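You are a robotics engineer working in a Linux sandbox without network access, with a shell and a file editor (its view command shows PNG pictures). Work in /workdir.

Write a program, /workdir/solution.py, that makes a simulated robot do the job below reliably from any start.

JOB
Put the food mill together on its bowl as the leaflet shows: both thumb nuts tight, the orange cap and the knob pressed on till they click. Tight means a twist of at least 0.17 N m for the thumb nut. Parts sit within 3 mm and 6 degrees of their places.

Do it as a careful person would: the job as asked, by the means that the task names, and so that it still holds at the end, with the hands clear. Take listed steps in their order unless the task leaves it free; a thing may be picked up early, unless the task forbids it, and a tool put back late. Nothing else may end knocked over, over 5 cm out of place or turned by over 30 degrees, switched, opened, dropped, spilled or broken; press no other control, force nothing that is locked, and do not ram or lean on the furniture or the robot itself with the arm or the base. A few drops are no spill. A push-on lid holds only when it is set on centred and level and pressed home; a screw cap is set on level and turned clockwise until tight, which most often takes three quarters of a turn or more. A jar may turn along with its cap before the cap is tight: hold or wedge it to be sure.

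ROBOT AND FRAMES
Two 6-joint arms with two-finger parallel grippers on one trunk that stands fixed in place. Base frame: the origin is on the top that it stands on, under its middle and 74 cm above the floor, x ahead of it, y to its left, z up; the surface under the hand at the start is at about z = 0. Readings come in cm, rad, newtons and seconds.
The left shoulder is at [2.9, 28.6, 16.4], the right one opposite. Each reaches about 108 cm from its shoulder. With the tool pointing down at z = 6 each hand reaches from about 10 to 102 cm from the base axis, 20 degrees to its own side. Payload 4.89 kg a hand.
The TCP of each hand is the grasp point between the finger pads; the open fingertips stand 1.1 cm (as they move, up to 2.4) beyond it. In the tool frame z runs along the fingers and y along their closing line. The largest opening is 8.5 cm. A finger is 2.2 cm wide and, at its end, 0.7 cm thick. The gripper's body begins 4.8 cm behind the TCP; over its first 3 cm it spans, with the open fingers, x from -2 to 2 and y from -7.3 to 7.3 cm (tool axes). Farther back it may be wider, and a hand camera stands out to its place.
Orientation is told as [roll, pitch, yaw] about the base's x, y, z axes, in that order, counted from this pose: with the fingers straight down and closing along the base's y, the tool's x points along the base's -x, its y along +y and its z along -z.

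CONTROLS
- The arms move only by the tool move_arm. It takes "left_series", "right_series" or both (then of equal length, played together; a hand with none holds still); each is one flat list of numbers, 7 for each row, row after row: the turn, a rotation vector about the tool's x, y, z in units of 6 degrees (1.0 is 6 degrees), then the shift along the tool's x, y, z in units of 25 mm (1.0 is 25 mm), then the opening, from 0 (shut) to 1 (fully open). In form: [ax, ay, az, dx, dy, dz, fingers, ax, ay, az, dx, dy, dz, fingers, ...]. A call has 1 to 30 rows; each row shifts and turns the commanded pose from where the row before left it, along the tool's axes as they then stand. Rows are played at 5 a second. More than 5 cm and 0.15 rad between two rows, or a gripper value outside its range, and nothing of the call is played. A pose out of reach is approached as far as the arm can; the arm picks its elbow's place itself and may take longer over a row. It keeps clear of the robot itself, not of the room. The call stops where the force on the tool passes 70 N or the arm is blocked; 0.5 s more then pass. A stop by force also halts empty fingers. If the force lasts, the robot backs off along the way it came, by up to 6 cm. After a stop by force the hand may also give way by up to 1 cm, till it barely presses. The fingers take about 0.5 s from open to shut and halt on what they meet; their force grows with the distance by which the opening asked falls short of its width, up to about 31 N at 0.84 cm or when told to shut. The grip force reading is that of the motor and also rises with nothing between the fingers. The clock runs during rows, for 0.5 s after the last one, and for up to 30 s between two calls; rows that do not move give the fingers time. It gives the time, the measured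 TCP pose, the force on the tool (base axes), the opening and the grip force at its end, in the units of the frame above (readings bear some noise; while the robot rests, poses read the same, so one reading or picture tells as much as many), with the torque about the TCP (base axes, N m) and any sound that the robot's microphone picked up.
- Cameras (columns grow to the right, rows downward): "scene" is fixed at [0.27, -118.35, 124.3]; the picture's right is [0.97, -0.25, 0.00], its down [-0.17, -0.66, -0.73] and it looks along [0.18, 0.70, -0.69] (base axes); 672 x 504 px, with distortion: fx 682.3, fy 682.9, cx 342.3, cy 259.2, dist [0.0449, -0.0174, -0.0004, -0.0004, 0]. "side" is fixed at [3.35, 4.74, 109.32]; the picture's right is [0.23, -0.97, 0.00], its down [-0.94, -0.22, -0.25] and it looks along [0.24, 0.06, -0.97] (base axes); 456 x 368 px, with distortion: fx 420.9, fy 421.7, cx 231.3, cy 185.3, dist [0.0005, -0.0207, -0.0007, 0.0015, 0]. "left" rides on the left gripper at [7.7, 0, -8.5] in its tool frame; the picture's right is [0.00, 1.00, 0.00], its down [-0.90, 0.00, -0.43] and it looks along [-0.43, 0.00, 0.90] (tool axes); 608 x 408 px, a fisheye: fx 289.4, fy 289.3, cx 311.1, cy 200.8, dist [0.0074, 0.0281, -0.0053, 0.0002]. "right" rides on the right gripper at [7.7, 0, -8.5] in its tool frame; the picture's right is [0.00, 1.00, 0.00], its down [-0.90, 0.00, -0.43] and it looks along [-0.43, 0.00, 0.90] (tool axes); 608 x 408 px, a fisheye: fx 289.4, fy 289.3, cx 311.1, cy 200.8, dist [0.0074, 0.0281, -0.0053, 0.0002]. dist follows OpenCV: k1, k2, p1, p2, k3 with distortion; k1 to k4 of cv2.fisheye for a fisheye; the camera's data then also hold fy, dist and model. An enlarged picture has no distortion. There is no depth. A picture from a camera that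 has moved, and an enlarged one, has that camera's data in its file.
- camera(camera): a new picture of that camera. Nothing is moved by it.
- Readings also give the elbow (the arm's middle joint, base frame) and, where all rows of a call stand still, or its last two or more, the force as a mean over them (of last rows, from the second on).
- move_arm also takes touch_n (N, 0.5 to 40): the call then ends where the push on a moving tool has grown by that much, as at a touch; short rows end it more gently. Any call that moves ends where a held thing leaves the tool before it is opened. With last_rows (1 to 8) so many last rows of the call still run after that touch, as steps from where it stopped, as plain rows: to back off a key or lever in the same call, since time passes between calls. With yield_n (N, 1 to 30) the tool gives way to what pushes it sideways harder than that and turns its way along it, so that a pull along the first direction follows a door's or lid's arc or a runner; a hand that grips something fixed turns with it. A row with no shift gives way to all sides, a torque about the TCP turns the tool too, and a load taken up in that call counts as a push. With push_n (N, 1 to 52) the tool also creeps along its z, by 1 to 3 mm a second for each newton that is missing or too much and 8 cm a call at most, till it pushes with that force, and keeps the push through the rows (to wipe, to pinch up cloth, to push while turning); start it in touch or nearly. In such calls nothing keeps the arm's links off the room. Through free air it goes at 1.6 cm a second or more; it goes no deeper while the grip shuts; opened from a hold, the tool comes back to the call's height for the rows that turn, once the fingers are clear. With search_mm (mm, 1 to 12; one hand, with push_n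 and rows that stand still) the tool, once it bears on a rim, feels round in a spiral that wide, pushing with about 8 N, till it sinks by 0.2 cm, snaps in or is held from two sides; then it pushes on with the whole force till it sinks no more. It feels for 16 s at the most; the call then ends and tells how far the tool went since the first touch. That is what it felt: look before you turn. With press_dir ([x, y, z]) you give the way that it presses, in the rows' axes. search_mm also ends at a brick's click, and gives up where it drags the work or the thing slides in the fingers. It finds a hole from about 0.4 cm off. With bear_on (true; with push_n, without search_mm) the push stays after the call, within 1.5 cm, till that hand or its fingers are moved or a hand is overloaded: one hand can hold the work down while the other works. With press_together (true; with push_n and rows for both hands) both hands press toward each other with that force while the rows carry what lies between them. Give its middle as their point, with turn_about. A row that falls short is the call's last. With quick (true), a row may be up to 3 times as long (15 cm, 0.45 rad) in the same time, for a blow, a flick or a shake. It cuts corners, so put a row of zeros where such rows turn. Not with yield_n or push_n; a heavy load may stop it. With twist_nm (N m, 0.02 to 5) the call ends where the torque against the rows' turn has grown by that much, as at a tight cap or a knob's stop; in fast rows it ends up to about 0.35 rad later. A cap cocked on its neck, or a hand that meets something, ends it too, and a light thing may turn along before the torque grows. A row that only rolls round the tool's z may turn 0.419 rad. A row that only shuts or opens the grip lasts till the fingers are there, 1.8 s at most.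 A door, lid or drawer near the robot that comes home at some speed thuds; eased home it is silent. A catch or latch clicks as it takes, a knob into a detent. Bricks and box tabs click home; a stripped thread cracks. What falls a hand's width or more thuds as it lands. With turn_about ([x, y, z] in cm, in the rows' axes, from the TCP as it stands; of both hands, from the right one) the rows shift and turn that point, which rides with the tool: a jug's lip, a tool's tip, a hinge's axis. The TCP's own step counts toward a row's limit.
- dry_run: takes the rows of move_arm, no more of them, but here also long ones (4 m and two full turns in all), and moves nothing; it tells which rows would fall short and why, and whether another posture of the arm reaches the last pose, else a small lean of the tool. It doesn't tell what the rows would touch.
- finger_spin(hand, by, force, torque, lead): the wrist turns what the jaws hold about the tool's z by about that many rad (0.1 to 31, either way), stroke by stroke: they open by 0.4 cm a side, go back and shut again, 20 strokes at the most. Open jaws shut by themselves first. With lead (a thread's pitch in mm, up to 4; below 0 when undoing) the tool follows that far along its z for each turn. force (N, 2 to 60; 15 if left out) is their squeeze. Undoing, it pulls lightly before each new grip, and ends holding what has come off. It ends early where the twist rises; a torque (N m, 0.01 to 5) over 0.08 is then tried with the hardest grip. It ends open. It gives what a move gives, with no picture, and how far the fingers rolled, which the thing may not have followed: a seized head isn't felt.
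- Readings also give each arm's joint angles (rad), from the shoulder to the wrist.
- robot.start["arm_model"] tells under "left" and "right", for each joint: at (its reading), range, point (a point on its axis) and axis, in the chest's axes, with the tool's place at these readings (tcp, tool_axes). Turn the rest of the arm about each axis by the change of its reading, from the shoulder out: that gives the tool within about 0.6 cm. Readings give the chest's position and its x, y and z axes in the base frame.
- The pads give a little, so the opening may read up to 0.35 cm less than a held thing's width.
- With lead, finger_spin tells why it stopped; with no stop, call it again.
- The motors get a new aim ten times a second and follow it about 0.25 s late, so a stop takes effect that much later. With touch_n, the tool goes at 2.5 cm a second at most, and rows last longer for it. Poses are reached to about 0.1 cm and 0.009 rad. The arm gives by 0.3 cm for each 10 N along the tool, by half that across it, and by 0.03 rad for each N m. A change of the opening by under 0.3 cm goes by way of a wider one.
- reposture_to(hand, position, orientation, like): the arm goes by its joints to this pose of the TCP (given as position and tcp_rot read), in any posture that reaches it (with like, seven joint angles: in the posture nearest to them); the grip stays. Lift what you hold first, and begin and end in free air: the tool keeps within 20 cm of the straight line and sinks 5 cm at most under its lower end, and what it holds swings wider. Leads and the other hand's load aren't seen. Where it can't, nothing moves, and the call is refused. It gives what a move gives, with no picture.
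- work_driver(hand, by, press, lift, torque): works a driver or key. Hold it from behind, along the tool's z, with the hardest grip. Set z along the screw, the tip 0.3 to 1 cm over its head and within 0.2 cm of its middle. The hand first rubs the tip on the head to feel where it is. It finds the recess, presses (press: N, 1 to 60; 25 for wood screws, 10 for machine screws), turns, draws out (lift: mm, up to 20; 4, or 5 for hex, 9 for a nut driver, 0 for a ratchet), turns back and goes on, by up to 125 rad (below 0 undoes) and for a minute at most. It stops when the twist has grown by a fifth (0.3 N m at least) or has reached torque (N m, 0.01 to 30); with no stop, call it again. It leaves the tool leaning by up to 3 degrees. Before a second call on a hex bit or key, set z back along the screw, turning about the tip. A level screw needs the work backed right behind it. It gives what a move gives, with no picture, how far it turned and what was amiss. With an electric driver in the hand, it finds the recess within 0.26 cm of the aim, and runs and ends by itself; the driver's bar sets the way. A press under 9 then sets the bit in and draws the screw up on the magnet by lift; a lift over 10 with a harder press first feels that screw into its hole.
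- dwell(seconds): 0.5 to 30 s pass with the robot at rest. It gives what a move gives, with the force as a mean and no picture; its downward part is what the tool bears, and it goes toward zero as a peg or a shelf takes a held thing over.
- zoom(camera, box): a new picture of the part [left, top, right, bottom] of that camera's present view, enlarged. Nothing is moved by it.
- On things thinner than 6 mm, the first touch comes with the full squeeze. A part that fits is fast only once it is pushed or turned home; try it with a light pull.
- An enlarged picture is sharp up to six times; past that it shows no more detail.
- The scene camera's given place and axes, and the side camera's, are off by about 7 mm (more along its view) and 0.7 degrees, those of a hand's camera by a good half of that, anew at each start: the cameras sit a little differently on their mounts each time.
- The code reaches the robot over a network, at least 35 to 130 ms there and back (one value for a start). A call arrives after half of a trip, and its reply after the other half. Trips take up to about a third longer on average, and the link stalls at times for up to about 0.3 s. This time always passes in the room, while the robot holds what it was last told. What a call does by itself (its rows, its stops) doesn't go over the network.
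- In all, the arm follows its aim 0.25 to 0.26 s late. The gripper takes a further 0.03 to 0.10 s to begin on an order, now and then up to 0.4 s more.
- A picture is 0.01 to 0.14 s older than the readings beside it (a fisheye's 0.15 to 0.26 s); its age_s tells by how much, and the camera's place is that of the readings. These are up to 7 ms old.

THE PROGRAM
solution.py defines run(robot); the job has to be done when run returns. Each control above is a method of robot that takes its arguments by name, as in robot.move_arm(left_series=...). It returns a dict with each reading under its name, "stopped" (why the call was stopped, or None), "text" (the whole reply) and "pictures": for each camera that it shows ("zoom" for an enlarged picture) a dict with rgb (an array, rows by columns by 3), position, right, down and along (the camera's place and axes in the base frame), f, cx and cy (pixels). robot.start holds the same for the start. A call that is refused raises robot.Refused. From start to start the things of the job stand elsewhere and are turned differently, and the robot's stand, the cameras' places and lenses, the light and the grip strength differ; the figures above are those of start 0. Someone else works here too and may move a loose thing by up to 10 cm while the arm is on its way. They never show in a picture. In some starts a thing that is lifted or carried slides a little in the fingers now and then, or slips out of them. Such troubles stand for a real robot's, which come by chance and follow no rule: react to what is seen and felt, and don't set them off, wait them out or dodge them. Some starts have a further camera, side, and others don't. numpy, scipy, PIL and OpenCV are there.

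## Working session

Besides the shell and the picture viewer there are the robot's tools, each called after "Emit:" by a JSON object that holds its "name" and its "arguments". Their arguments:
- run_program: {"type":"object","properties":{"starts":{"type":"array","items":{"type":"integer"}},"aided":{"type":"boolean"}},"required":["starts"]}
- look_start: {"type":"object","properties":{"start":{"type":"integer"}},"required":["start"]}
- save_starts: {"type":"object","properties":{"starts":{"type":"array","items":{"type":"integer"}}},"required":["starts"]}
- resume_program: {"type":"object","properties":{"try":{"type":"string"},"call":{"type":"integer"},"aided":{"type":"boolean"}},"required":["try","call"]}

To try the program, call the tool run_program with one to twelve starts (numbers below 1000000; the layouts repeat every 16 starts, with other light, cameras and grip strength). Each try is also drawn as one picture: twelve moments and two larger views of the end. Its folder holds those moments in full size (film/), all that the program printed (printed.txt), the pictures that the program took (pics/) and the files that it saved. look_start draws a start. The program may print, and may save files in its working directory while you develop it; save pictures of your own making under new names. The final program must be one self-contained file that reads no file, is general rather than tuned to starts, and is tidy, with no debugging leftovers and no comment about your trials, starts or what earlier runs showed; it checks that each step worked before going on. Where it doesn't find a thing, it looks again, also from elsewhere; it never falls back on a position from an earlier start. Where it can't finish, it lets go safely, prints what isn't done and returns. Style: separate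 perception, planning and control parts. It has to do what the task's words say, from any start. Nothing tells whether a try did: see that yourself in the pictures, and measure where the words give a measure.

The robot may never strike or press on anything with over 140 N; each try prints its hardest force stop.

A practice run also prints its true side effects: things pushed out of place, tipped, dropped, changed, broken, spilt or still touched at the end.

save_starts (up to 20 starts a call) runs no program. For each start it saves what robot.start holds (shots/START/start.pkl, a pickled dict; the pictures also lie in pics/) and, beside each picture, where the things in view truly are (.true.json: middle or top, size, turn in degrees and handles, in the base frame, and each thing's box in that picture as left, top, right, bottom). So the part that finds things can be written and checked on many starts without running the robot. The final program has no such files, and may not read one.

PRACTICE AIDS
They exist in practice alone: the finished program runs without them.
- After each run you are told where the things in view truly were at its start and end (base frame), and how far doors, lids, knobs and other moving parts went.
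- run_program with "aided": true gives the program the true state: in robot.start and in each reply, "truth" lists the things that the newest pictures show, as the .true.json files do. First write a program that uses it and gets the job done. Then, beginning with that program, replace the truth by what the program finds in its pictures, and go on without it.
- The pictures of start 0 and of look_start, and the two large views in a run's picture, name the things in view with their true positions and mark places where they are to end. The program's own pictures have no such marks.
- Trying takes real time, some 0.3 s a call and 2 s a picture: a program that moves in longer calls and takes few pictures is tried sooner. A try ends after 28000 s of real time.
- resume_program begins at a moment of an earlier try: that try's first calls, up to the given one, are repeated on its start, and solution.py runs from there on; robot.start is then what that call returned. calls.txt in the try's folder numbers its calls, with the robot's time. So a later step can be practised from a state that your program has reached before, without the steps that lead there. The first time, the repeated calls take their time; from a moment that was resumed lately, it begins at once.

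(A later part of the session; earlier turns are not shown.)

```bash
cd /workdir; cat src/s1_geom.py src/s1b_parts.py
```

```text
"""Assembles the food mill on its bowl, as the leaflet shows.

Lengths are in cm, angles in rad, and a pose is a 4 x 4 matrix in the base frame.
The file has five parts: geometry, perception, planning, control and the job.
"""
import copy
import itertools
import re
from dataclasses import dataclass, replace
from functools import cached_property, partial

import cv2
import numpy as np
from scipy.sparse.csgraph import dijkstra
from scipy.spatial import cKDTree
from scipy.spatial.transform import Rotation


class Trouble(Exception):
    """A step did not work out."""


# =============================================================================
# Geometry: poses, meshes and the parts of the mill
# =============================================================================

UP = np.array([0.0, 0.0, 1.0])
RANDOM = np.random.default_rng(0)


def pose(position=(0, 0, 0), rotation=None):
    matrix = np.eye(4)
    matrix[:3, 3] = position
    if rotation is not None:
        matrix[:3, :3] = rotation
    return matrix


def shift(x=0.0, y=0.0, z=0.0):
    return pose((x, y, z))


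def turn(x=0.0, y=0.0, z=0.0):
    """The pose that turns by the rotation vector (x, y, z)."""
    return pose(rotation=Rotation.from_rotvec([x, y, z]).as_matrix())


def inverse(frame):
    back = frame[:3, :3].T
    return pose(-back @ frame[:3, 3], back)


def apply(frame, points):
    return (frame[:3, :3] @ np.reshape(points, (-1, 3)).T + frame[:3, 3:]).T.reshape(np.shape(points))


def turn_vector(frame):
    return Rotation.from_matrix(frame[:3, :3]).as_rotvec()


def unit(vectors):
    return vectors / np.maximum(np.linalg.norm(vectors, axis=-1, keepdims=True), 1e-12)


def wrap(angle, period=2 * np.pi):
    return (angle + period / 2) % period - period / 2


def yaw_of(frame):
    return np.arctan2(frame[1, 0], frame[0, 0])


def lean_of(frame):
    return np.arccos(np.clip(frame[2, 2], -1, 1))


def upright(position, yaw=0.0):
    return shift(*position) @ turn(z=yaw)


def steps_between(start, goal, stride, swing):
    """Poses on the straight way to the goal, at most so far apart and turned by so much."""
    step = inverse(start) @ goal
    move, spin = step[:3, 3], turn_vector(step)
    count = int(max(np.linalg.norm(move) / stride, np.linalg.norm(spin) / swing)) + 1
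    return [start @ shift(*share * move) @ turn(*share * spin) for share in np.arange(1, count + 1) / count]


def lathe(profile, sides=48, x=0.0, phase=0.0):
    """Vertex grid of an (r, z) profile, listed anticlockwise, spun about an upright axis."""
    angle = phase + 2 * np.pi * np.arange(sides) / sides
    r, z = np.array(profile, float).T[:, :, None]
    return np.stack([x + r * np.cos(angle), r * np.sin(angle), z + 0 * angle], -1)


def rod(radius, foot, top, tip=0.0, **placing):
    """Vertex grid of a cylinder whose upper end may taper."""
    end = [(radius, top - 1.5 * tip), (radius - tip, top)] if tip else [(radius, top)]
    return lathe([(0, foot), (radius, foot), *end, (0, top)], **placing)


def ring(radius, z, **placing):
    return lathe([(radius, z)], **placing)[0]


def tube(inner, outer, foot, top, **placing):
    return lathe([(inner, foot), (outer, foot), (outer, top), (inner, top), (inner, foot)], **placing)


def fluted(grid, flutes, depth):
    angle = np.arctan2(grid[..., 1:2], grid[..., :1])
    return grid * (1 - depth * np.sin(flutes * angle / 2) ** 2 * [1, 1, 0])


def block(xs, ys, zs):
    """Vertex grid of a box, given its three ranges."""
    grid = rod(np.sqrt(0.5), *zs, sides=4, phase=np.pi / 4)
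    return grid * [np.ptp(xs), np.ptp(ys), 1] + [np.mean(xs), np.mean(ys), 0]


def screw_blade(radii, span, heights, thickness, steps=24):
    """Vertex grid of a blade that winds round the z axis."""
    sections = []
    for angle, z in zip(np.linspace(*span, steps + 1), np.linspace(*heights, steps + 1)):
        corners = [(radii[0], z - thickness), (radii[0], z), (radii[1], z), (radii[1], z - thickness)]
        sections.append([(r * np.cos(angle), r * np.sin(angle), h) for r, h in corners])
    grid = np.array(sections)
    first, last = (np.broadcast_to(grid[i].mean(0), (1, 4, 3)) for i in (0, -1))
    return np.concatenate([first, grid, last])


class Mesh:
    """Solids given as vertex grids, with the edges that can show in a picture.

    Marks are the rims of holes in a flat top face, given as closed lines.
    """

    def __init__(self, *grids, marks=()):
        triangles, edges, normals, sharp = [], [], [], []
        for grid in grids:
            beside = np.roll(grid, -1, 1)
            a, b, c, d = grid[:-1], beside[:-1], beside[1:], grid[1:]
            face = unit(np.cross(c - a, d - b))
            triangles += [np.stack(t, -2).reshape(-1, 3, 3) for t in ((a, b, c), (a, c, d))]
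            rings = len(face) if np.allclose(grid[0], grid[-1]) else len(face) - 1
            for start, end, axis, count in ((b, c, 1, len(face)), (c, d, 0, rings)):
                other = np.roll(face, -1, axis)
                convex = (np.cross(face, other) * (end - start)).sum(-1) > 0
                edges.append(np.stack([start, end], -2)[:count])
                normals.append(np.stack([face, other], -2)[:count])
                sharp.append((convex & ((face * other).sum(-1) < 0.55))[:count].ravel())
        for line in marks:
            edges.append(np.stack([line, np.roll(line, -1, 0)], 1))
            normals.append(np.broadcast_to(UP, edges[-1].shape))
            sharp.append(np.ones(len(line), bool))
        self.triangles = np.concatenate(triangles)
        self.edges = np.concatenate([e.reshape(-1, 2, 3) for e in edges])
        self.normals = np.concatenate([n.reshape(-1, 2, 3) for n in normals])
        self.sharp = np.concatenate(sharp)
        self.low, self.high = self.edges.min((0, 1)), self.edges.max((0, 1))
        self.middle = (self.low + self.high) / 2
        self.radius = np.linalg.norm(self.edges - self.middle, axis=-1).max()

    @cached_property
    def cloud(self):
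        """Points all over the surface, about 3 mm apart."""
        a, b, c = self.triangles.transpose(1, 0, 2)
        counts = np.ceil(20 * np.linalg.norm(np.cross(b - a, c - a), axis=1)).astype(int)
        corners = np.repeat(self.triangles, counts, axis=0)
        shares = np.random.default_rng(0).dirichlet([0.6] * 3, len(corners))
        points = np.einsum("nk,nkj->nj", shares, corners)
        return points[np.unique(np.round(points / 0.3), axis=0, return_index=True)[1]]

    @cached_property
    def landmarks(self):
        """Eighty surface points, as far from each other as they can be."""
        chosen, apart = [], np.full(len(self.cloud), np.inf)
        for _ in range(80):
            chosen.append(self.cloud[np.argmax(apart)])
            apart = np.minimum(apart, np.linalg.norm(self.cloud - chosen[-1], axis=1))
        return np.array(chosen)

    def contour(self, eye, spacing):
        """Edge numbers and places along them of evenly spread outline and crease points."""
        facing = np.einsum("ekj,ej->ek", self.normals, eye - self.edges.mean(1)) > 0
        shown = np.flatnonzero((facing[:, 0] != facing[:, 1]) | (facing.all(1) & self.sharp))
        along = self.edges[shown, 1] - self.edges[shown, 0]
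        length = np.linalg.norm(np.cross(along, unit(eye - self.edges[shown, 0])), axis=1)
        ends = np.cumsum(length)
        stations = np.arange(spacing / 2, ends[-1], spacing)
        index = np.searchsorted(ends, stations)
        return shown[index], 1 - (ends[index] - stations) / length[index]


@dataclass(eq=False)
class Part:
    """A kind of thing on the bench. Its origin is at the foot of its axis."""

    name: str
    mesh: Mesh
    tints: tuple
    period: float = 0.0  # the turn about its axis that leaves it unchanged; 0 if it is round
    width: float = 0.0  # between the fingers
    grip_height: float = 0.0
    grip_depths: tuple = ()  # how far the fingertips may reach past that height, best first
    travel: float = 0.0  # from first meeting the mill to its seat
    other_rests: tuple = ()  # how it can lie after a fall
    wobble: float = 0.01  # how far it may lean when it stands
    level: float = 0.2  # about how high above the bench it may stand

    @property
    def spread(self):
        """How uncertain its pose is before a fit: along x, y, z and about them."""
        return np.array([0.5, 0.5, 0.3, self.wobble, self.wobble, 0.1 if self.period else 1e-4])


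@dataclass(eq=False)
class Thing:
    """One thing on the bench, where it is believed to be and where it belongs."""

    part: Part
    host: object = None
    seat: np.ndarray = None  # its place in the host's frame
    guide: object = None  # what it has to be lined up with on the way there
    post: tuple = None  # where on the guide
    pose: np.ndarray = None
    score: float = 0.0  # how well that pose fitted the pictures, from 0 to 1
    seated: bool = False

    @property
    def middle(self):
        return apply(self.pose, self.part.mesh.middle)

    @property
    def triangles(self):
        return apply(self.pose, self.part.mesh.triangles)

    @property
    def raised(self):
        """Whether it is well above the bench."""
        return apply(self.pose, self.part.mesh.landmarks)[:, 2].min() > 3.5

    def sits(self, above=0.3):
        """Whether it is in its place on the host, or at most that far above it."""
        miss = inverse(self.host.pose @ self.seat) @ self.pose
        return (np.hypot(*miss[:2, 3]) < 0.3 and -0.35 < miss[2, 3] < above
                and lean_of(miss) < 0.07 + 0.15 / self.part.mesh.radius)


def lying(height, angle=np.pi / 2):
    return shift(z=height) @ turn(y=angle)


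def tray_mesh(length, width, *fittings):
    x, y = length / 2, width / 2
    corners = np.array([[1, 1, 0], [-1, 1, 0], [-1, -1, 0], [1, -1, 0]])
    profile = [(-x, 0), (0, 0), (0, 1.2), (-0.5, 1.2), (-0.6, 0.4), (-y, 0.4)]
    return Mesh(np.array([corners * [max(x + r, 0), max(y + r, 0), 0] + z * UP for r, z in profile]), *fittings)


STUD, CRANK_ARM = 7.7, 4.6
HANDLE = np.array([0, -11.3, 5.25])
HEX = {"sides": 6, "phase": np.pi / 6}

BOWL = Part("bowl", Mesh(lathe(
    [(0, 0), (4.9, 0), (6.03, 3.4), (6.06, 7), (5.7, 6.95), (5.7, 3.4), (5.1, 0.44), (0, 0.44)])), ("cream",))
HOPPER = Part("hopper", Mesh(
    lathe([(4.4, 0), (5.12, 0), (5.42, 1.82), (6.33, 1.82), (6.33, 2.2), (5.45, 2.2), (6.58, 7),
           (6.34, 7), (5, 0.4), (4.4, 0.4), (4.4, 0)]),
    block((6.42, 8.98), (-1.2, 1.2), (6.38, 6.98)), block((-8.98, -6.42), (-1.2, 1.2), (6.38, 6.98)),
    rod(0.3, 6.9, 8.32, 0.1, sides=16, x=STUD), rod(0.3, 6.9, 8.32, 0.1, sides=16, x=-STUD),
    block((-1.07, 1.07), (-13.5, -6.2), (4.6, 5.9))),
    ("grey", "green"), 2 * np.pi, width=0.3, grip_height=7.0, grip_depths=(2.8,), travel=1.9)
SIEVE = Part("sieve disc", Mesh(rod(4.9, 0, 0.3), rod(0.6, 0.1, 2.5, 0.12, sides=24)),
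             ("grey",), width=1.2, grip_height=1.7, grip_depths=(1.0, 0.5), travel=7.0, wobble=0.03)
PADDLE = Part("paddle", Mesh(
    screw_blade((0.9, 4.6), np.radians([60, 300]), (0.33, 2.17), 0.2), rod(1.1, 0, 2.65, sides=24),
    rod(0.495, 1, 6.92, sides=16), rod(0.46, 6.8, 8.34, **HEX), rod(0.32, 8.2, 9.35, 0.1, sides=16)),
    ("green",), 2 * np.pi, width=1.0, grip_height=5.4, grip_depths=(1.5, 0.8), travel=6.5, wobble=0.05,
    other_rests=tuple(lying(4.4, 2.08) @ turn(z=a) for a in np.radians([-90, 90, 135, 180, 225])))
SLEEVE = Part("sleeve", Mesh(tube(0.54, 0.88, 0, 3.5, sides=32)),
              ("black",), width=1.76, grip_height=2.3, grip_depths=(1.0, 0.5, 0.0), travel=6.7,
              other_rests=(lying(0.88),))
BRIDGE = Part("bridge bar", Mesh(
    block((-9.1, 9.1), (-1.2, 1.2), (0, 0.6)),
    marks=[ring(0.53, 0.6), ring(0.38, 0.6, x=STUD), ring(0.38, 0.6, x=-STUD)]),
    ("grey",), np.pi, width=2.4, grip_height=0.3, grip_depths=(0.7, 0.1), travel=3.1, wobble=0.03, level=1.0)
NUT = Part("thumb nut", Mesh(fluted(tube(0.36, 1.24, 0.4, 1.6), 12, 0.08), tube(0.36, 0.7, 0, 0.42, sides=24)),
           ("green",), np.pi / 6, width=2.4, grip_height=1.1, grip_depths=(0.75, 0.45, 0.1), travel=0.8,
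           other_rests=(lying(1.2), lying(1.6, np.pi)))
CRANK = Part("crank", Mesh(
    rod(1.1, 0, 1.43, sides=32), block((0.7, 5.7), (-0.78, 0.78), (0.72, 1.33)),
    rod(0.39, 1.2, 2.85, 0.1, sides=16, x=CRANK_ARM), marks=[ring(0.5, 1.43, **HEX)]),
    ("grey",), 2 * np.pi, width=2.2, grip_height=0.9, grip_depths=(0.65, 0.3), travel=2.5, wobble=0.12, level=0.5)
CAP = Part("orange cap", Mesh(lathe([(0, 0), (0.9, 0), (0.9, 1.45), (0.85, 1.56), (0.75, 1.6), (0, 1.6)], 32)),
           ("orange",), width=1.8, grip_height=1.1, grip_depths=(0.8, 0.45, 0.0), travel=1.0,
           other_rests=(lying(0.9), lying(1.6, np.pi)))
KNOB = Part("knob", Mesh(lathe([(0, 0), (1.22, 0), (1.24, 2.8), (1.1, 3.05), (0.7, 3.22), (0, 3.3)], 32)),
            ("green",), width=2.45, grip_height=1.9, grip_depths=(1.3, 0.5, 0.1), travel=1.5,
            other_rests=(lying(1.23),))
LARGE_TRAY = Part("large tray", tray_mesh(30, 22), ("blue",), np.pi, level=0.0)
SMALL_TRAY = Part("small tray", tray_mesh(
    25, 22, block((7.25, 7.8), (0.4, 2.7), (0.4, 1.0)),
    *(block((x - 0.4, x + 0.4), (-4.8, -1.2), (0.4, 1.3)) for x in (-4.5, 4.5)),
    *(rod(radius, 0.4, top, 0.1, sides=12) + [x, y, 0]
      for x, y, radius, top in ((-5.5, 4.5, 0.5, 2.3), (2.5, 7, 0.45, 2.0), (3, 1.5, 0.3, 1.4)))),
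    ("blue",), 2 * np.pi, level=0.0)
TRAYS = (LARGE_TRAY, SMALL_TRAY)


def mill_things():
    """The bowl and the parts that go on it, in the leaflet's order."""
    bowl = Thing(BOWL)
    hopper = Thing(HOPPER, bowl, shift(z=5.2), bowl, (0, 0, 7))
    sieve = Thing(SIEVE, hopper, shift(z=0.4), hopper, (0, 0, 0.4))
    paddle = Thing(PADDLE, sieve, shift(z=0.3), sieve, (0, 0, 2))
    sleeve = Thing(SLEEVE, paddle, shift(z=2.65), paddle, (0, 0, 8))
    bridge = Thing(BRIDGE, hopper, shift(z=7.0), paddle, (0, 0, 8))
    nuts = [Thing(NUT, hopper, shift(x, 0, 7.6), hopper, (x, 0, 8)) for x in (STUD, -STUD)]
    crank = Thing(CRANK, paddle, shift(z=6.92), paddle, (0, 0, 8))
    cap = Thing(CAP, crank, shift(z=1.43), paddle, (0, 0, 9))
    knob = Thing(KNOB, crank, shift(CRANK_ARM, 0, 1.33), crank, (CRANK_ARM, 0, 2.4))
    return [bowl, hopper, sieve, paddle, sleeve, bridge, *nuts, crank, cap, knob]
```

```bash
cd /workdir; cat src/s2_see.py
```

```text
# =============================================================================
# Perception: cameras, contour fitting, calibration and search
# =============================================================================

CAMERA_MOUNT = shift(7.68, 0, -8.44) @ turn(y=-0.445) @ turn(z=np.pi / 2)
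TONE_MIX = np.array([[0.3, 0.5, 0.2], [1, 0, -1], [-0.5, 1, -0.5]], np.float32)
WOOD_TONE = np.array([4.7, 0.51, 0.05])


class Optics:
    """What is learnt about a hand's camera: where it sits and how the bench's wood looks in it."""

    def __init__(self):
        self.mount, self.wood = CAMERA_MOUNT, WOOD_TONE

    def balance(self, views):
        tones = np.concatenate([view.tones[::4, ::4].reshape(-1, 3) for view in views])
        wooden = (np.abs(tones - WOOD_TONE) < [1, 0.25, 0.08]).all(1)
        if wooden.any():
            self.wood = np.median(tones[wooden], 0)


class View:
    """An enlarged (pinhole) picture with the pose of the tool that took it."""

    def __init__(self, picture, tool, optics, screen, arms):
        self.rgb = np.ascontiguousarray(picture["rgb"])
        self.f = picture["f"]
        self.centre = np.array([picture["cx"], picture["cy"]])
        self.size = np.array(self.rgb.shape[1::-1])
        self.tool, self.optics = tool, optics
        self.screen = screen  # triangles of the hand and its load
        self.arms = arms  # balls that fill the rest of the robot

    @property
    def camera(self):
        return self.tool @ self.optics.mount

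    @property
    def eye(self):
        return self.camera[:3, 3]

    def project(self, points):
        local = apply(inverse(self.camera), points)
        return self.f * local[..., :2] / np.maximum(local[..., 2:], 1e-3) + self.centre

    def rays(self, pixels):
        flat = (np.asarray(pixels, float) - self.centre) / self.f
        return np.concatenate([flat, np.ones_like(flat[..., :1])], -1) @ self.camera[:3, :3].T

    def on_level(self, pixels, height):
        rays = self.rays(pixels)
        return self.eye + rays * (height - self.eye[2]) / np.minimum(rays[..., 2:], -1e-6)

    def scale(self, point):
        """Pixels for each cm at that point."""
        return self.f / max(apply(inverse(self.camera), point)[2], 1.0)

    def contains(self, pixels, border=2):
        return ((pixels >= border) & (pixels < self.size - 1 - border)).all(-1)

    @property
    def coarse_pixels(self):
        return np.stack(np.meshgrid(*(np.arange(2, size, 4) for size in self.size)), -1)

    def enlarged(self, coarse_mask):
        return cv2.resize(coarse_mask.astype(np.uint8), self.size.tolist(), interpolation=cv2.INTER_NEAREST) > 0

    def brush(self, width):
        """A square for cv2's filters that covers so many cm of the bench."""
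        side = width * self.scale(self.on_level(self.size / 2, 2.0))
        return np.ones((2 * int(side / 2) + 1,) * 2, np.uint8)

    @cached_property
    def tones(self):
        """Log brightness, red against blue, and green against both: shadows touch only the first."""
        return cv2.transform(np.log(cv2.GaussianBlur(self.rgb.astype(np.float32), (0, 0), 1) + 8), TONE_MIX)

    @cached_property
    def tints(self):
        light, red, green = cv2.split(self.tones - self.optics.wood.astype(np.float32))
        yellow = green - 0.12 * red
        dark = cv2.morphologyEx(light, cv2.MORPH_BLACKHAT, self.brush(4.5)) > 0.45
        return {"wood": (np.abs(red) < 0.25) & (np.abs(yellow) < 0.035),
                "cream": (np.abs(red + 0.1) < 0.3) & (yellow > 0.035) & (yellow < 0.18) & (light > -0.8),
                "green": (yellow > 0.18) & (red < 0.3),
                "orange": (red > 0.4) & (green < 0.3),
                "grey": (np.abs(red + 0.47) < 0.185) & (green < 0.03) & (light > -0.65),
                "blue": (red < -0.62) & (green < 0.05),
                "black": dark & (green < 0.1) & (red < 0.25)}

    def tinted(self, part):
        return np.any([self.tints[tint] for tint in part.tints], 0)

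    def silhouette(self, triangles):
        a, b, c = apply(inverse(self.camera), triangles).transpose(1, 0, 2)
        shown = ((np.cross(b - a, c - a) * a).sum(1) < 0) & (np.min([a, b, c], 0)[:, 2] > 1)
        mask = np.zeros(self.size[::-1], np.uint8)
        for corners in np.round(8 * self.project(triangles[shown])).astype(np.int32):
            cv2.fillConvexPoly(mask, corners, 1, shift=3)
        return mask

    @cached_property
    def past_arms(self):
        """The pixels that no arm covers."""
        rays = unit(self.rays(self.coarse_pixels))
        towards = self.arms[:, :3] - self.eye
        sine = np.minimum((self.arms[:, 3] + 0.8) / np.linalg.norm(towards, axis=1), 1)
        return self.enlarged((rays @ unit(towards).T < np.sqrt(1 - sine ** 2)).all(-1))

    @cached_property
    def past_robot(self):
        return self.past_arms & (cv2.dilate(self.silhouette(self.screen), self.brush(0.8)) == 0)


def sample(image, pixels, beyond=None):
    """The image's values at the pixels. Outside it they are `beyond`, or else those of its border."""
    flat = np.asarray(pixels, np.float32).reshape(-1, 2)
    rows = np.pad(flat, ((0, -len(flat) % 1024), (0, 0))).reshape(-1, 1024, 2)
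    border = cv2.BORDER_REPLICATE if beyond is None else cv2.BORDER_CONSTANT
    values = cv2.remap(np.asarray(image, np.float32), rows, None, cv2.INTER_LINEAR, None, border, beyond or 0)
    return values.reshape(-1, *image.shape[2:])[:len(flat)].reshape(pixels.shape[:-1] + image.shape[2:])


def hidden(view, points, triangles, slack=0.015):
    """Which points lie behind one of the triangles (all in the base frame)."""
    corners = apply(inverse(view.camera), triangles)
    local = apply(inverse(view.camera), points)
    a, b, c = corners.transpose(1, 0, 2)
    normal = np.cross(b - a, c - a)
    reach = np.einsum("ij,ij->i", normal, a)
    front = reach < -1e-9
    a, b, c, normal, reach = a[front], b[front], c[front], normal[front], reach[front]
    rays = unit(local)
    inside = np.ones((len(points), len(a)), bool)
    for first, second in ((a, b), (b, c), (c, a)):
        inside &= rays @ unit(np.cross(second, first)).T > 2e-5
    point, face = np.nonzero(inside)
    depth = reach[face] / np.einsum("ij,ij->i", rays[point], normal[face])
    behind = np.zeros(len(points), bool)
    behind[point[depth < np.linalg.norm(local[point], axis=1) - slack]] = True
    return behind


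class Outline:
    """The contour points of a mesh that one view shows, in the mesh's own frame."""

    def __init__(self, mesh, frame, view, others=(), count=400):
        self.view = view
        eye = apply(inverse(frame), view.eye)
        spacing = max(3 / view.scale(apply(frame, mesh.middle)), 6 * np.ptp(mesh.edges) / count)
        edge, share = mesh.contour(eye, spacing)
        along = mesh.edges[edge, 1] - mesh.edges[edge, 0]
        points = mesh.edges[edge, 0] + share[:, None] * along
        world = apply(frame, points)
        sight = world.mean(0) - view.eye
        in_line = [other.triangles for other in others if np.linalg.norm(np.cross(other.middle - view.eye, unit(sight)))
                   < other.part.mesh.radius + mesh.radius]
        triangles = np.concatenate([apply(frame, mesh.triangles), view.screen, *in_line])
        pixels = view.project(world)
        shown = view.contains(pixels, 4) & (sample(view.past_arms, pixels) > 0.5) & ~hidden(view, world, triangles)
        self.points, self.edge, self.share = points[shown], edge[shown], share[shown]
        ahead = view.project(apply(frame, self.points + 0.01 * unit(along[shown])))
        self.along = unit(ahead - self.pixels(frame))
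        self.across = self.along[:, ::-1] * [1, -1]

    def pixels(self, frame):
        return self.view.project(apply(frame, self.points))

    def find_edges(self, frame, reach, weights, keep=4):
        """Looks across the contour for edges: their offsets in pixels and their strengths."""
        self.anchor = self.pixels(frame)
        offsets = np.arange(-reach - 2, reach + 3)
        pixels = (self.anchor[:, None, None] + offsets[:, None, None] * self.across[:, None, None]
                  + np.array([-2, 0, 2])[:, None] * self.along[:, None, None])
        profile = sample(self.view.tones, pixels).mean(2)
        slope = np.linalg.norm((profile[:, 2:] - profile[:, :-2]) * weights, axis=-1)
        left, middle, right = slope[:, :-2], slope[:, 1:-1], slope[:, 2:]
        peaks = np.where((middle >= left) & (middle > right), middle, 0)
        place = offsets[2:-2] + 0.5 * (left - right) / np.minimum(left - 2 * middle + right, -1e-9)
        best = np.argsort(-peaks, axis=1)[:, :keep]
        strength = np.take_along_axis(peaks, best, 1)
        self.strength = strength ** 2 / (strength ** 2 + 0.07 ** 2)
        self.strength *= np.sqrt(strength / (strength.max(1, keepdims=True, initial=0) + 1e-9))
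        self.found = np.where(strength > 0, np.take_along_axis(place, best, 1), 0)

    def offsets(self, frame):
        return ((self.pixels(frame) - self.anchor) * self.across).sum(1)

    def match(self, frame, width):
        """For each point, the miss to its likeliest edge and the weight that this deserves."""
        miss = self.found - self.offsets(frame)[:, None]
        weight = self.strength * np.exp(-0.5 * (miss / width) ** 2)
        best = weight.argmax(1)[:, None]
        return np.take_along_axis(miss, best, 1)[:, 0], np.take_along_axis(weight, best, 1)[:, 0]


def nudged(frame, step, basis):
    """The pose after a shift and a small turn, both given in the basis frame."""
    return basis @ shift(*step[:3]) @ turn(*step[3:6]) @ inverse(basis) @ frame


def track(part, placing, spread, views, reach, others=()):
    """Finds the parameters of `placing(parameters, view)` that lay the part's contours on edges.

    `spread` is their uncertainty about zero, `reach` is how far the edges are looked for,
    and `others` are things that may hide some of it.
    Also returns, for each view, the share of the contour that was found.
    """
    spread = np.asarray(spread, float)
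    step = np.zeros(len(spread))
    for span in (reach, reach / 2.5, 0.0):
        tracked = []
        for view in views:
            frame = placing(step, view)
            outline = Outline(part.mesh, frame, view, others)
            if len(outline.points) >= 8:
                window = max(5, int(span * view.scale(apply(frame, part.mesh.middle))))
                outline.find_edges(frame, window, (0.6, 2, 3) if part.tints[0] in ("green", "orange") else (1, 2, 2))
                slope = [outline.offsets(placing(step + probe, view)) / 1e-4 for probe in 1e-4 * np.eye(len(step))]
                tracked.append((outline, window, np.transpose(slope)))
        for narrowing in (0.7, 0.7, 0.5, 0.5, 0.35, 0.35, 0.3, 0.3):
            normal, pull = np.diag(spread ** -2.0), -step / spread ** 2
            for outline, window, slope in tracked:
                miss, weight = outline.match(placing(step, outline.view), narrowing * window)
                weight = weight * 25 / len(miss)
                normal += slope.T @ (slope * weight[:, None])
                pull += slope.T @ (weight * miss)
            step = step + np.linalg.solve(normal, pull)
    shares = {o.view: o.match(placing(step, o.view), 2.0)[1].mean() for o, _, _ in tracked}
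    return step, np.array([shares.get(view, 0.0) for view in views])


def fit_pose(part, guess, views, spread, reach=0.4, others=(), basis=None):
    """The part's pose in the views, and the share of its contour that each of them shows.

    The spread is along and about the axes of the basis, or else the base's, at the part's middle.
    """
    if basis is None:
        basis = pose(apply(guess, part.mesh.middle))
    step, shares = track(part, lambda step, _: nudged(guess, step, basis), spread, views, reach, others)
    return nudged(guess, step, basis), shares


def fit_best(part, guesses, views, spread, enough=0.7, **options):
    """The best of the fits from several guesses, the likeliest first, and its mean share."""
    best = None, -1.0
    for guess in guesses:
        frame, shares = fit_pose(part, guess, views, spread, **options)
        if shares.mean() > best[1] + 0.03:
            best = frame, shares.mean()
        if best[1] > enough:
            break
    return best


def fit_mount(bowl, views):
    """Where the camera sits on the hand, where the bowl stands, and the share of its contour found."""
    def mount_at(step):
        return CAMERA_MOUNT @ shift(*step[:3]) @ turn(*step[3:6])

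    best = None, None, -1.0
    for first in np.array([(0, 0, 0), *np.diag([0.5, 0.5, 0.7])[::-1], *np.diag([-0.5, -0.5, -0.7])[::-1]]):
        offset = np.pad(first, (0, 3))

        def placing(step, view):
            camera = view.tool @ mount_at(offset + step[:6])
            return view.camera @ inverse(camera) @ shift(*step[6:]) @ bowl

        step, shares = track(BOWL, placing, [0.4, 0.4, 0.4, 0.01, 0.01, 0.01, 1, 1, 0.02], views, reach=1.0)
        if shares.mean() > best[2]:
            best = mount_at(offset + step[:6]), shift(*step[6:]) @ bowl, shares.mean()
        if best[2] > 0.7:
            break
    return best


class Search:
    """Finds parts by their colour and shape in those pixels of the views that nothing else explains."""

    UNKNOWN = 0.35  # the worth of a pixel that cannot be seen
    LEAST_SCORE = 0.45

    def __init__(self, views, room, known=(), floor=0.0):
        self.views, self.known, self.floor = views, [], floor
        self.open = {view: view.past_robot & room.bench_in(view) for view in views}
        for thing in known:
            self.explain(thing)

    def explain(self, thing):
        self.known.append(thing)
        for view in self.views if thing.part not in TRAYS else ():
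            covered = cv2.dilate(view.silhouette(thing.triangles), view.brush(0.8)) > 0
            self.open[view] &= ~(covered & view.tinted(thing.part))

    def seeds(self, part):
        """The middles of those patches of the part's colour that are large enough."""
        patches = []
        for view in self.views:
            mask = (view.tints[part.tints[0]] & self.open[view]).astype(np.uint8)
            mask = cv2.morphologyEx(mask, cv2.MORPH_OPEN, view.brush(0.45))
            _, _, stats, middles = cv2.connectedComponentsWithStats(mask)
            for count, point in zip(stats[1:, 4], view.on_level(middles[1:], part.mesh.cloud[:, 2].mean() + self.floor + part.level)):
                share = count / view.scale(point) ** 2 / part.mesh.radius ** 2
                if share > 0.12:
                    patches.append((abs(np.log(share / 1.5)), point))
        seeds = []
        for _, point in sorted(patches, key=lambda patch: patch[0]):
            if all(np.linalg.norm(point - seed) > 0.6 * part.mesh.radius for seed in seeds):
                seeds.append(point)
        return seeds[:20]

    def align(self, part, rest, seed, evidence):
        """Poses near the seed that lie in that way and cover the most of the part's colour.

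        There is one for each quarter turn, since a part can look much the same turned round.
        """
        x, y, z = apply(rest, part.mesh.landmarks).T
        step = part.mesh.radius / 7

        def best(place, offsets, yaws):
            trials = np.array(list(itertools.product(place[0] + offsets, place[1] + offsets, [part.level], yaws)))
            cos, sin = np.cos(trials[:, 3:]), np.sin(trials[:, 3:])
            points = np.stack([cos * x - sin * y, sin * x + cos * y, z + 0 * cos], -1) + trials[:, None, :3]
            worth = sum(sample(image, view.project(points), self.UNKNOWN).mean(1) for view, image in evidence)
            return trials[np.argmax(worth)]

        period = 2 * np.pi if np.sin(lean_of(rest)) > 0.3 else part.period * (part.period > 1)
        frames = []
        for yaws in np.array_split(np.arange(0, period + 0.01, 0.08), max(round(2 * period / np.pi), 1)):
            start = seed - apply(turn(z=yaws.mean()) @ rest, part.mesh.cloud.mean(0))
            place = best(start, np.arange(-5, 6) * step, yaws[::2])
            for fineness in (0.6, 0.3, 0.15):
                place = best(place, np.arange(-2, 3) * fineness * step, yaws)
            frames.append(upright(place[:3], place[3]) @ rest)
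        return frames

    def polish(self, part, frame, rest, views):
        """The pose that fits the contours while the part stays on the bench, and its score."""
        reach = 0.3 + part.mesh.radius / 12
        frame, shares = fit_pose(part, frame, views, part.spread, reach, self.known)
        level = frame[2, 3] - rest[2, 3]
        if not -0.15 < level < 0.6 + part.level:
            frame = shift(z=np.clip(level, 0, 0.3 + part.level) - level) @ frame
            frame, shares = fit_pose(part, frame, views, part.spread * [1, 1, 0.01, 1, 1, 1], reach, self.known)
        share = np.average(shares, weights=shares + 1e-9)
        if part is HOPPER:
            handle = apply(frame, HANDLE)
            share *= 0.6 + 0.4 * max(sample(view.tints["green"], view.project(handle), 0) for view in views)
        likelihood = 1.0 if lean_of(rest) < 0.1 else 0.85
        return likelihood * share * np.sqrt(max(self.agreement(part, frame, views), 0)), frame

    def agreement(self, part, frame, views):
        """How much more of the part's colour is inside its silhouettes than round them."""
        counts = np.zeros((2, 2))
        for view in views:
            inside = view.silhouette(apply(frame, part.mesh.triangles))
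            around = cv2.dilate(inside, view.brush(1.0 + 0.1 * part.mesh.radius)) - inside
            tinted = view.tinted(part)
            for count, area in zip(counts, (inside, around)):
                area = (area > 0) & self.open[view]
                count += np.array([tinted[area].sum(), area.sum()]) / view.scale(frame[:3, 3]) ** 2
        inside, around = counts[:, 0] / (counts[:, 1] + 0.1 * part.mesh.radius ** 2)
        return inside - around

    def showing(self, point, radius):
        """Up to four views that show the most of what is round the point."""
        probes = point + radius * np.concatenate([ring(0.7, 0, sides=8), [[0, 0, 0]]])
        shares = [sample(self.open[view], view.project(probes), 0).mean() for view in self.views]
        ranks = np.argsort([-share * view.scale(point) for share, view in zip(shares, self.views)])
        return [self.views[rank] for rank in ranks[:4] if shares[rank] > 0.25]

    def candidates(self, part, near):
        """Scored poses of the part, best first. Other ways to lie are tried if it is not found standing."""
        seeds = [seed for seed in self.seeds(part) if near is None or np.linalg.norm((seed - near)[:2]) < 15]
        images = {view: cv2.blur(np.where(self.open[view], view.tinted(part), self.UNKNOWN).astype(np.float32),
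                                 view.brush(0.1 * part.mesh.radius).shape) for view in self.views}
        found = []
        for seed in seeds:
            views = self.showing(seed, part.mesh.radius)
            here = [(0.0, None)]
            for rest in (np.eye(4), *part.other_rests) if views else ():
                rest = shift(z=self.floor) @ rest
                frames = self.align(part, rest, seed, [(view, images[view]) for view in views])
                rough = [self.agreement(part, frame, views) for frame in frames]
                here += [self.polish(part, frame, rest, views) for frame, agreement in zip(frames, rough)
                         if agreement > max(0.25, 0.75 * max(rough))]
                if not 0 < max(score for score, _ in here) < 0.6:
                    break
            found.append(max(here, key=lambda entry: entry[0]))
        return sorted((entry for entry in found if entry[0] > self.LEAST_SCORE), key=lambda entry: -entry[0])

    def find(self, things, near=None):
        """Gives each thing its likeliest pose, or None. Things that look alike share out the patches."""
        def looks(thing):
            return thing.part in TRAYS, -round(thing.part.mesh.radius / 1.3 - 0.4), thing.part.tints

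        for _, alike in itertools.groupby(sorted(things, key=looks), looks):
            alike = list(alike)
            options = {part: self.candidates(part, near)[:4] + [(0.0, None)] for part in {t.part for t in alike}}

            def worth(choice):
                places = [frame[:2, 3] for _, frame in choice if frame is not None]
                apart = all(np.linalg.norm(a - b) > 1.8 for a, b in itertools.combinations(places, 2))
                return apart * sum(score for score, _ in choice)

            for thing, (score, frame) in zip(alike, max(itertools.product(*(options[t.part] for t in alike)), key=worth)):
                thing.pose, thing.score = frame, score
                if frame is not None:
                    self.explain(thing)


class Room:
    """The fixed surroundings. Until they are measured, they are taken to be close."""

    SILL_DEPTH, SILL_HEIGHTS = 22.5, (35.0, 39.0)
    LEAFLET_SIZE, LEAFLET_LEAN = (42.0, 32.7), 0.625

    def __init__(self):
        self.back, self.left, self.right = 62.0, 62.0, -60.0
        self.clutter = 10.0  # how high things that are not yet found may stand
        self.leaflet = None  # the middle of its foot edge, with x pointing to the wall

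    def measure(self, views):
        """Finds the walls and the leaflet from where the bench's wood ends."""
        xs, ys = np.arange(0, 100, 0.5), np.arange(-60, 100, 0.5)
        cells = np.stack([*np.meshgrid(xs, ys), np.zeros((len(ys), len(xs)))], -1)
        wood = np.zeros(cells.shape[:2], np.uint8)
        for view in views:
            wooden = view.tints["wood"] & (view.tones[..., 0] > view.optics.wood[0] - 1.3)
            seen = sample(wooden & view.past_robot, view.project(cells), 0) > 0.5
            wood |= cv2.morphologyEx(seen.astype(np.uint8), cv2.MORPH_OPEN, np.ones((3, 3)))
        if wood.mean() < 0.1:
            raise Trouble("the bench is not in view")
        self.back = xs[wood.sum(0) > 16].max()
        self.left = ys[wood.sum(1) > 12].max()
        half = self.LEAFLET_SIZE[0] / 2
        front, sides = np.linspace(-half, half, 40), np.linspace(0, 10, 15)
        edge = np.array([(0, y, -1, 0) for y in front] + [(x, s * half, 0, s) for x in sides for s in (-1, 1)])
        trials = np.array(list(itertools.product(np.arange(self.back - 28, self.back - 14, 0.5),
                                                 np.arange(-25, 35, 0.5), np.radians(np.arange(-6, 7)))))
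        score = 0
        for outward, worth in ((0.6, 1), (1.8, 0.5), (-0.6, -2), (-3, -2)):
            points = (edge[:, :2] + outward * edge[:, 2:]) @ [1, 1j] * np.exp(1j * trials[:, 2:])
            points += trials[:, :1] + 1j * trials[:, 1:2]
            score += worth * sample(wood, 2 * np.stack([points.real - xs[0], points.imag - ys[0]], -1)).mean(1)
        x, y, yaw = trials[np.argmax(score)]
        self.leaflet = upright((x, y, 0), yaw)

    def bench_in(self, view):
        """The pixels whose rays reach the free part of the bench."""
        pixels = view.coarse_pixels
        x, y, _ = np.moveaxis(view.on_level(pixels, 0), -1, 0)
        free = (x > 0) & (x < self.back - 0.5) & (y < self.left - 0.5) & (y > -62) & ((x > 9) | (np.abs(y) > 6.5))
        face = inverse(self.leaflet @ turn(y=self.LEAFLET_LEAN))
        eye, rays = apply(face, view.eye), view.rays(pixels) @ face[:3, :3].T
        hit = eye - rays * eye[0] / np.maximum(rays[..., :1], 1e-6)
        free &= (np.abs(hit[..., 1]) > self.LEAFLET_SIZE[0] / 2 + 1.5) | (hit[..., 2] < -0.7)
        return view.enlarged(free)

    def boxes(self):
        """Frames with the lower and upper corners of the solid boxes in them."""
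        far, base = 300, np.eye(4)
        boxes = [(base, (-far, -far, -far), (far, far, self.clutter)),
                 (base, (self.back - 0.5, -far, 0), (far, far, far)),
                 (base, (-far, self.left - 1, 0), (far, far, far)),
                 (base, (-far, -far, 0), (far, self.right, 9)),
                 (base, (self.back - self.SILL_DEPTH, -far, self.SILL_HEIGHTS[0]), (far, far, self.SILL_HEIGHTS[1])),
                 (base, (-far, -6, 0), (9, 6, 11)), (base, (-far, -4, 0), (3, 4, far))]
        width, length = self.LEAFLET_SIZE
        if self.leaflet is None:
            foot, width = shift(x=self.back - self.SILL_DEPTH), far
        else:
            foot = self.leaflet
        face = foot @ turn(y=self.LEAFLET_LEAN)
        return boxes + [(face, (-0.3, -width / 2 - 0.5, 0), (20, width / 2 + 0.5, length + 0.5))]
```

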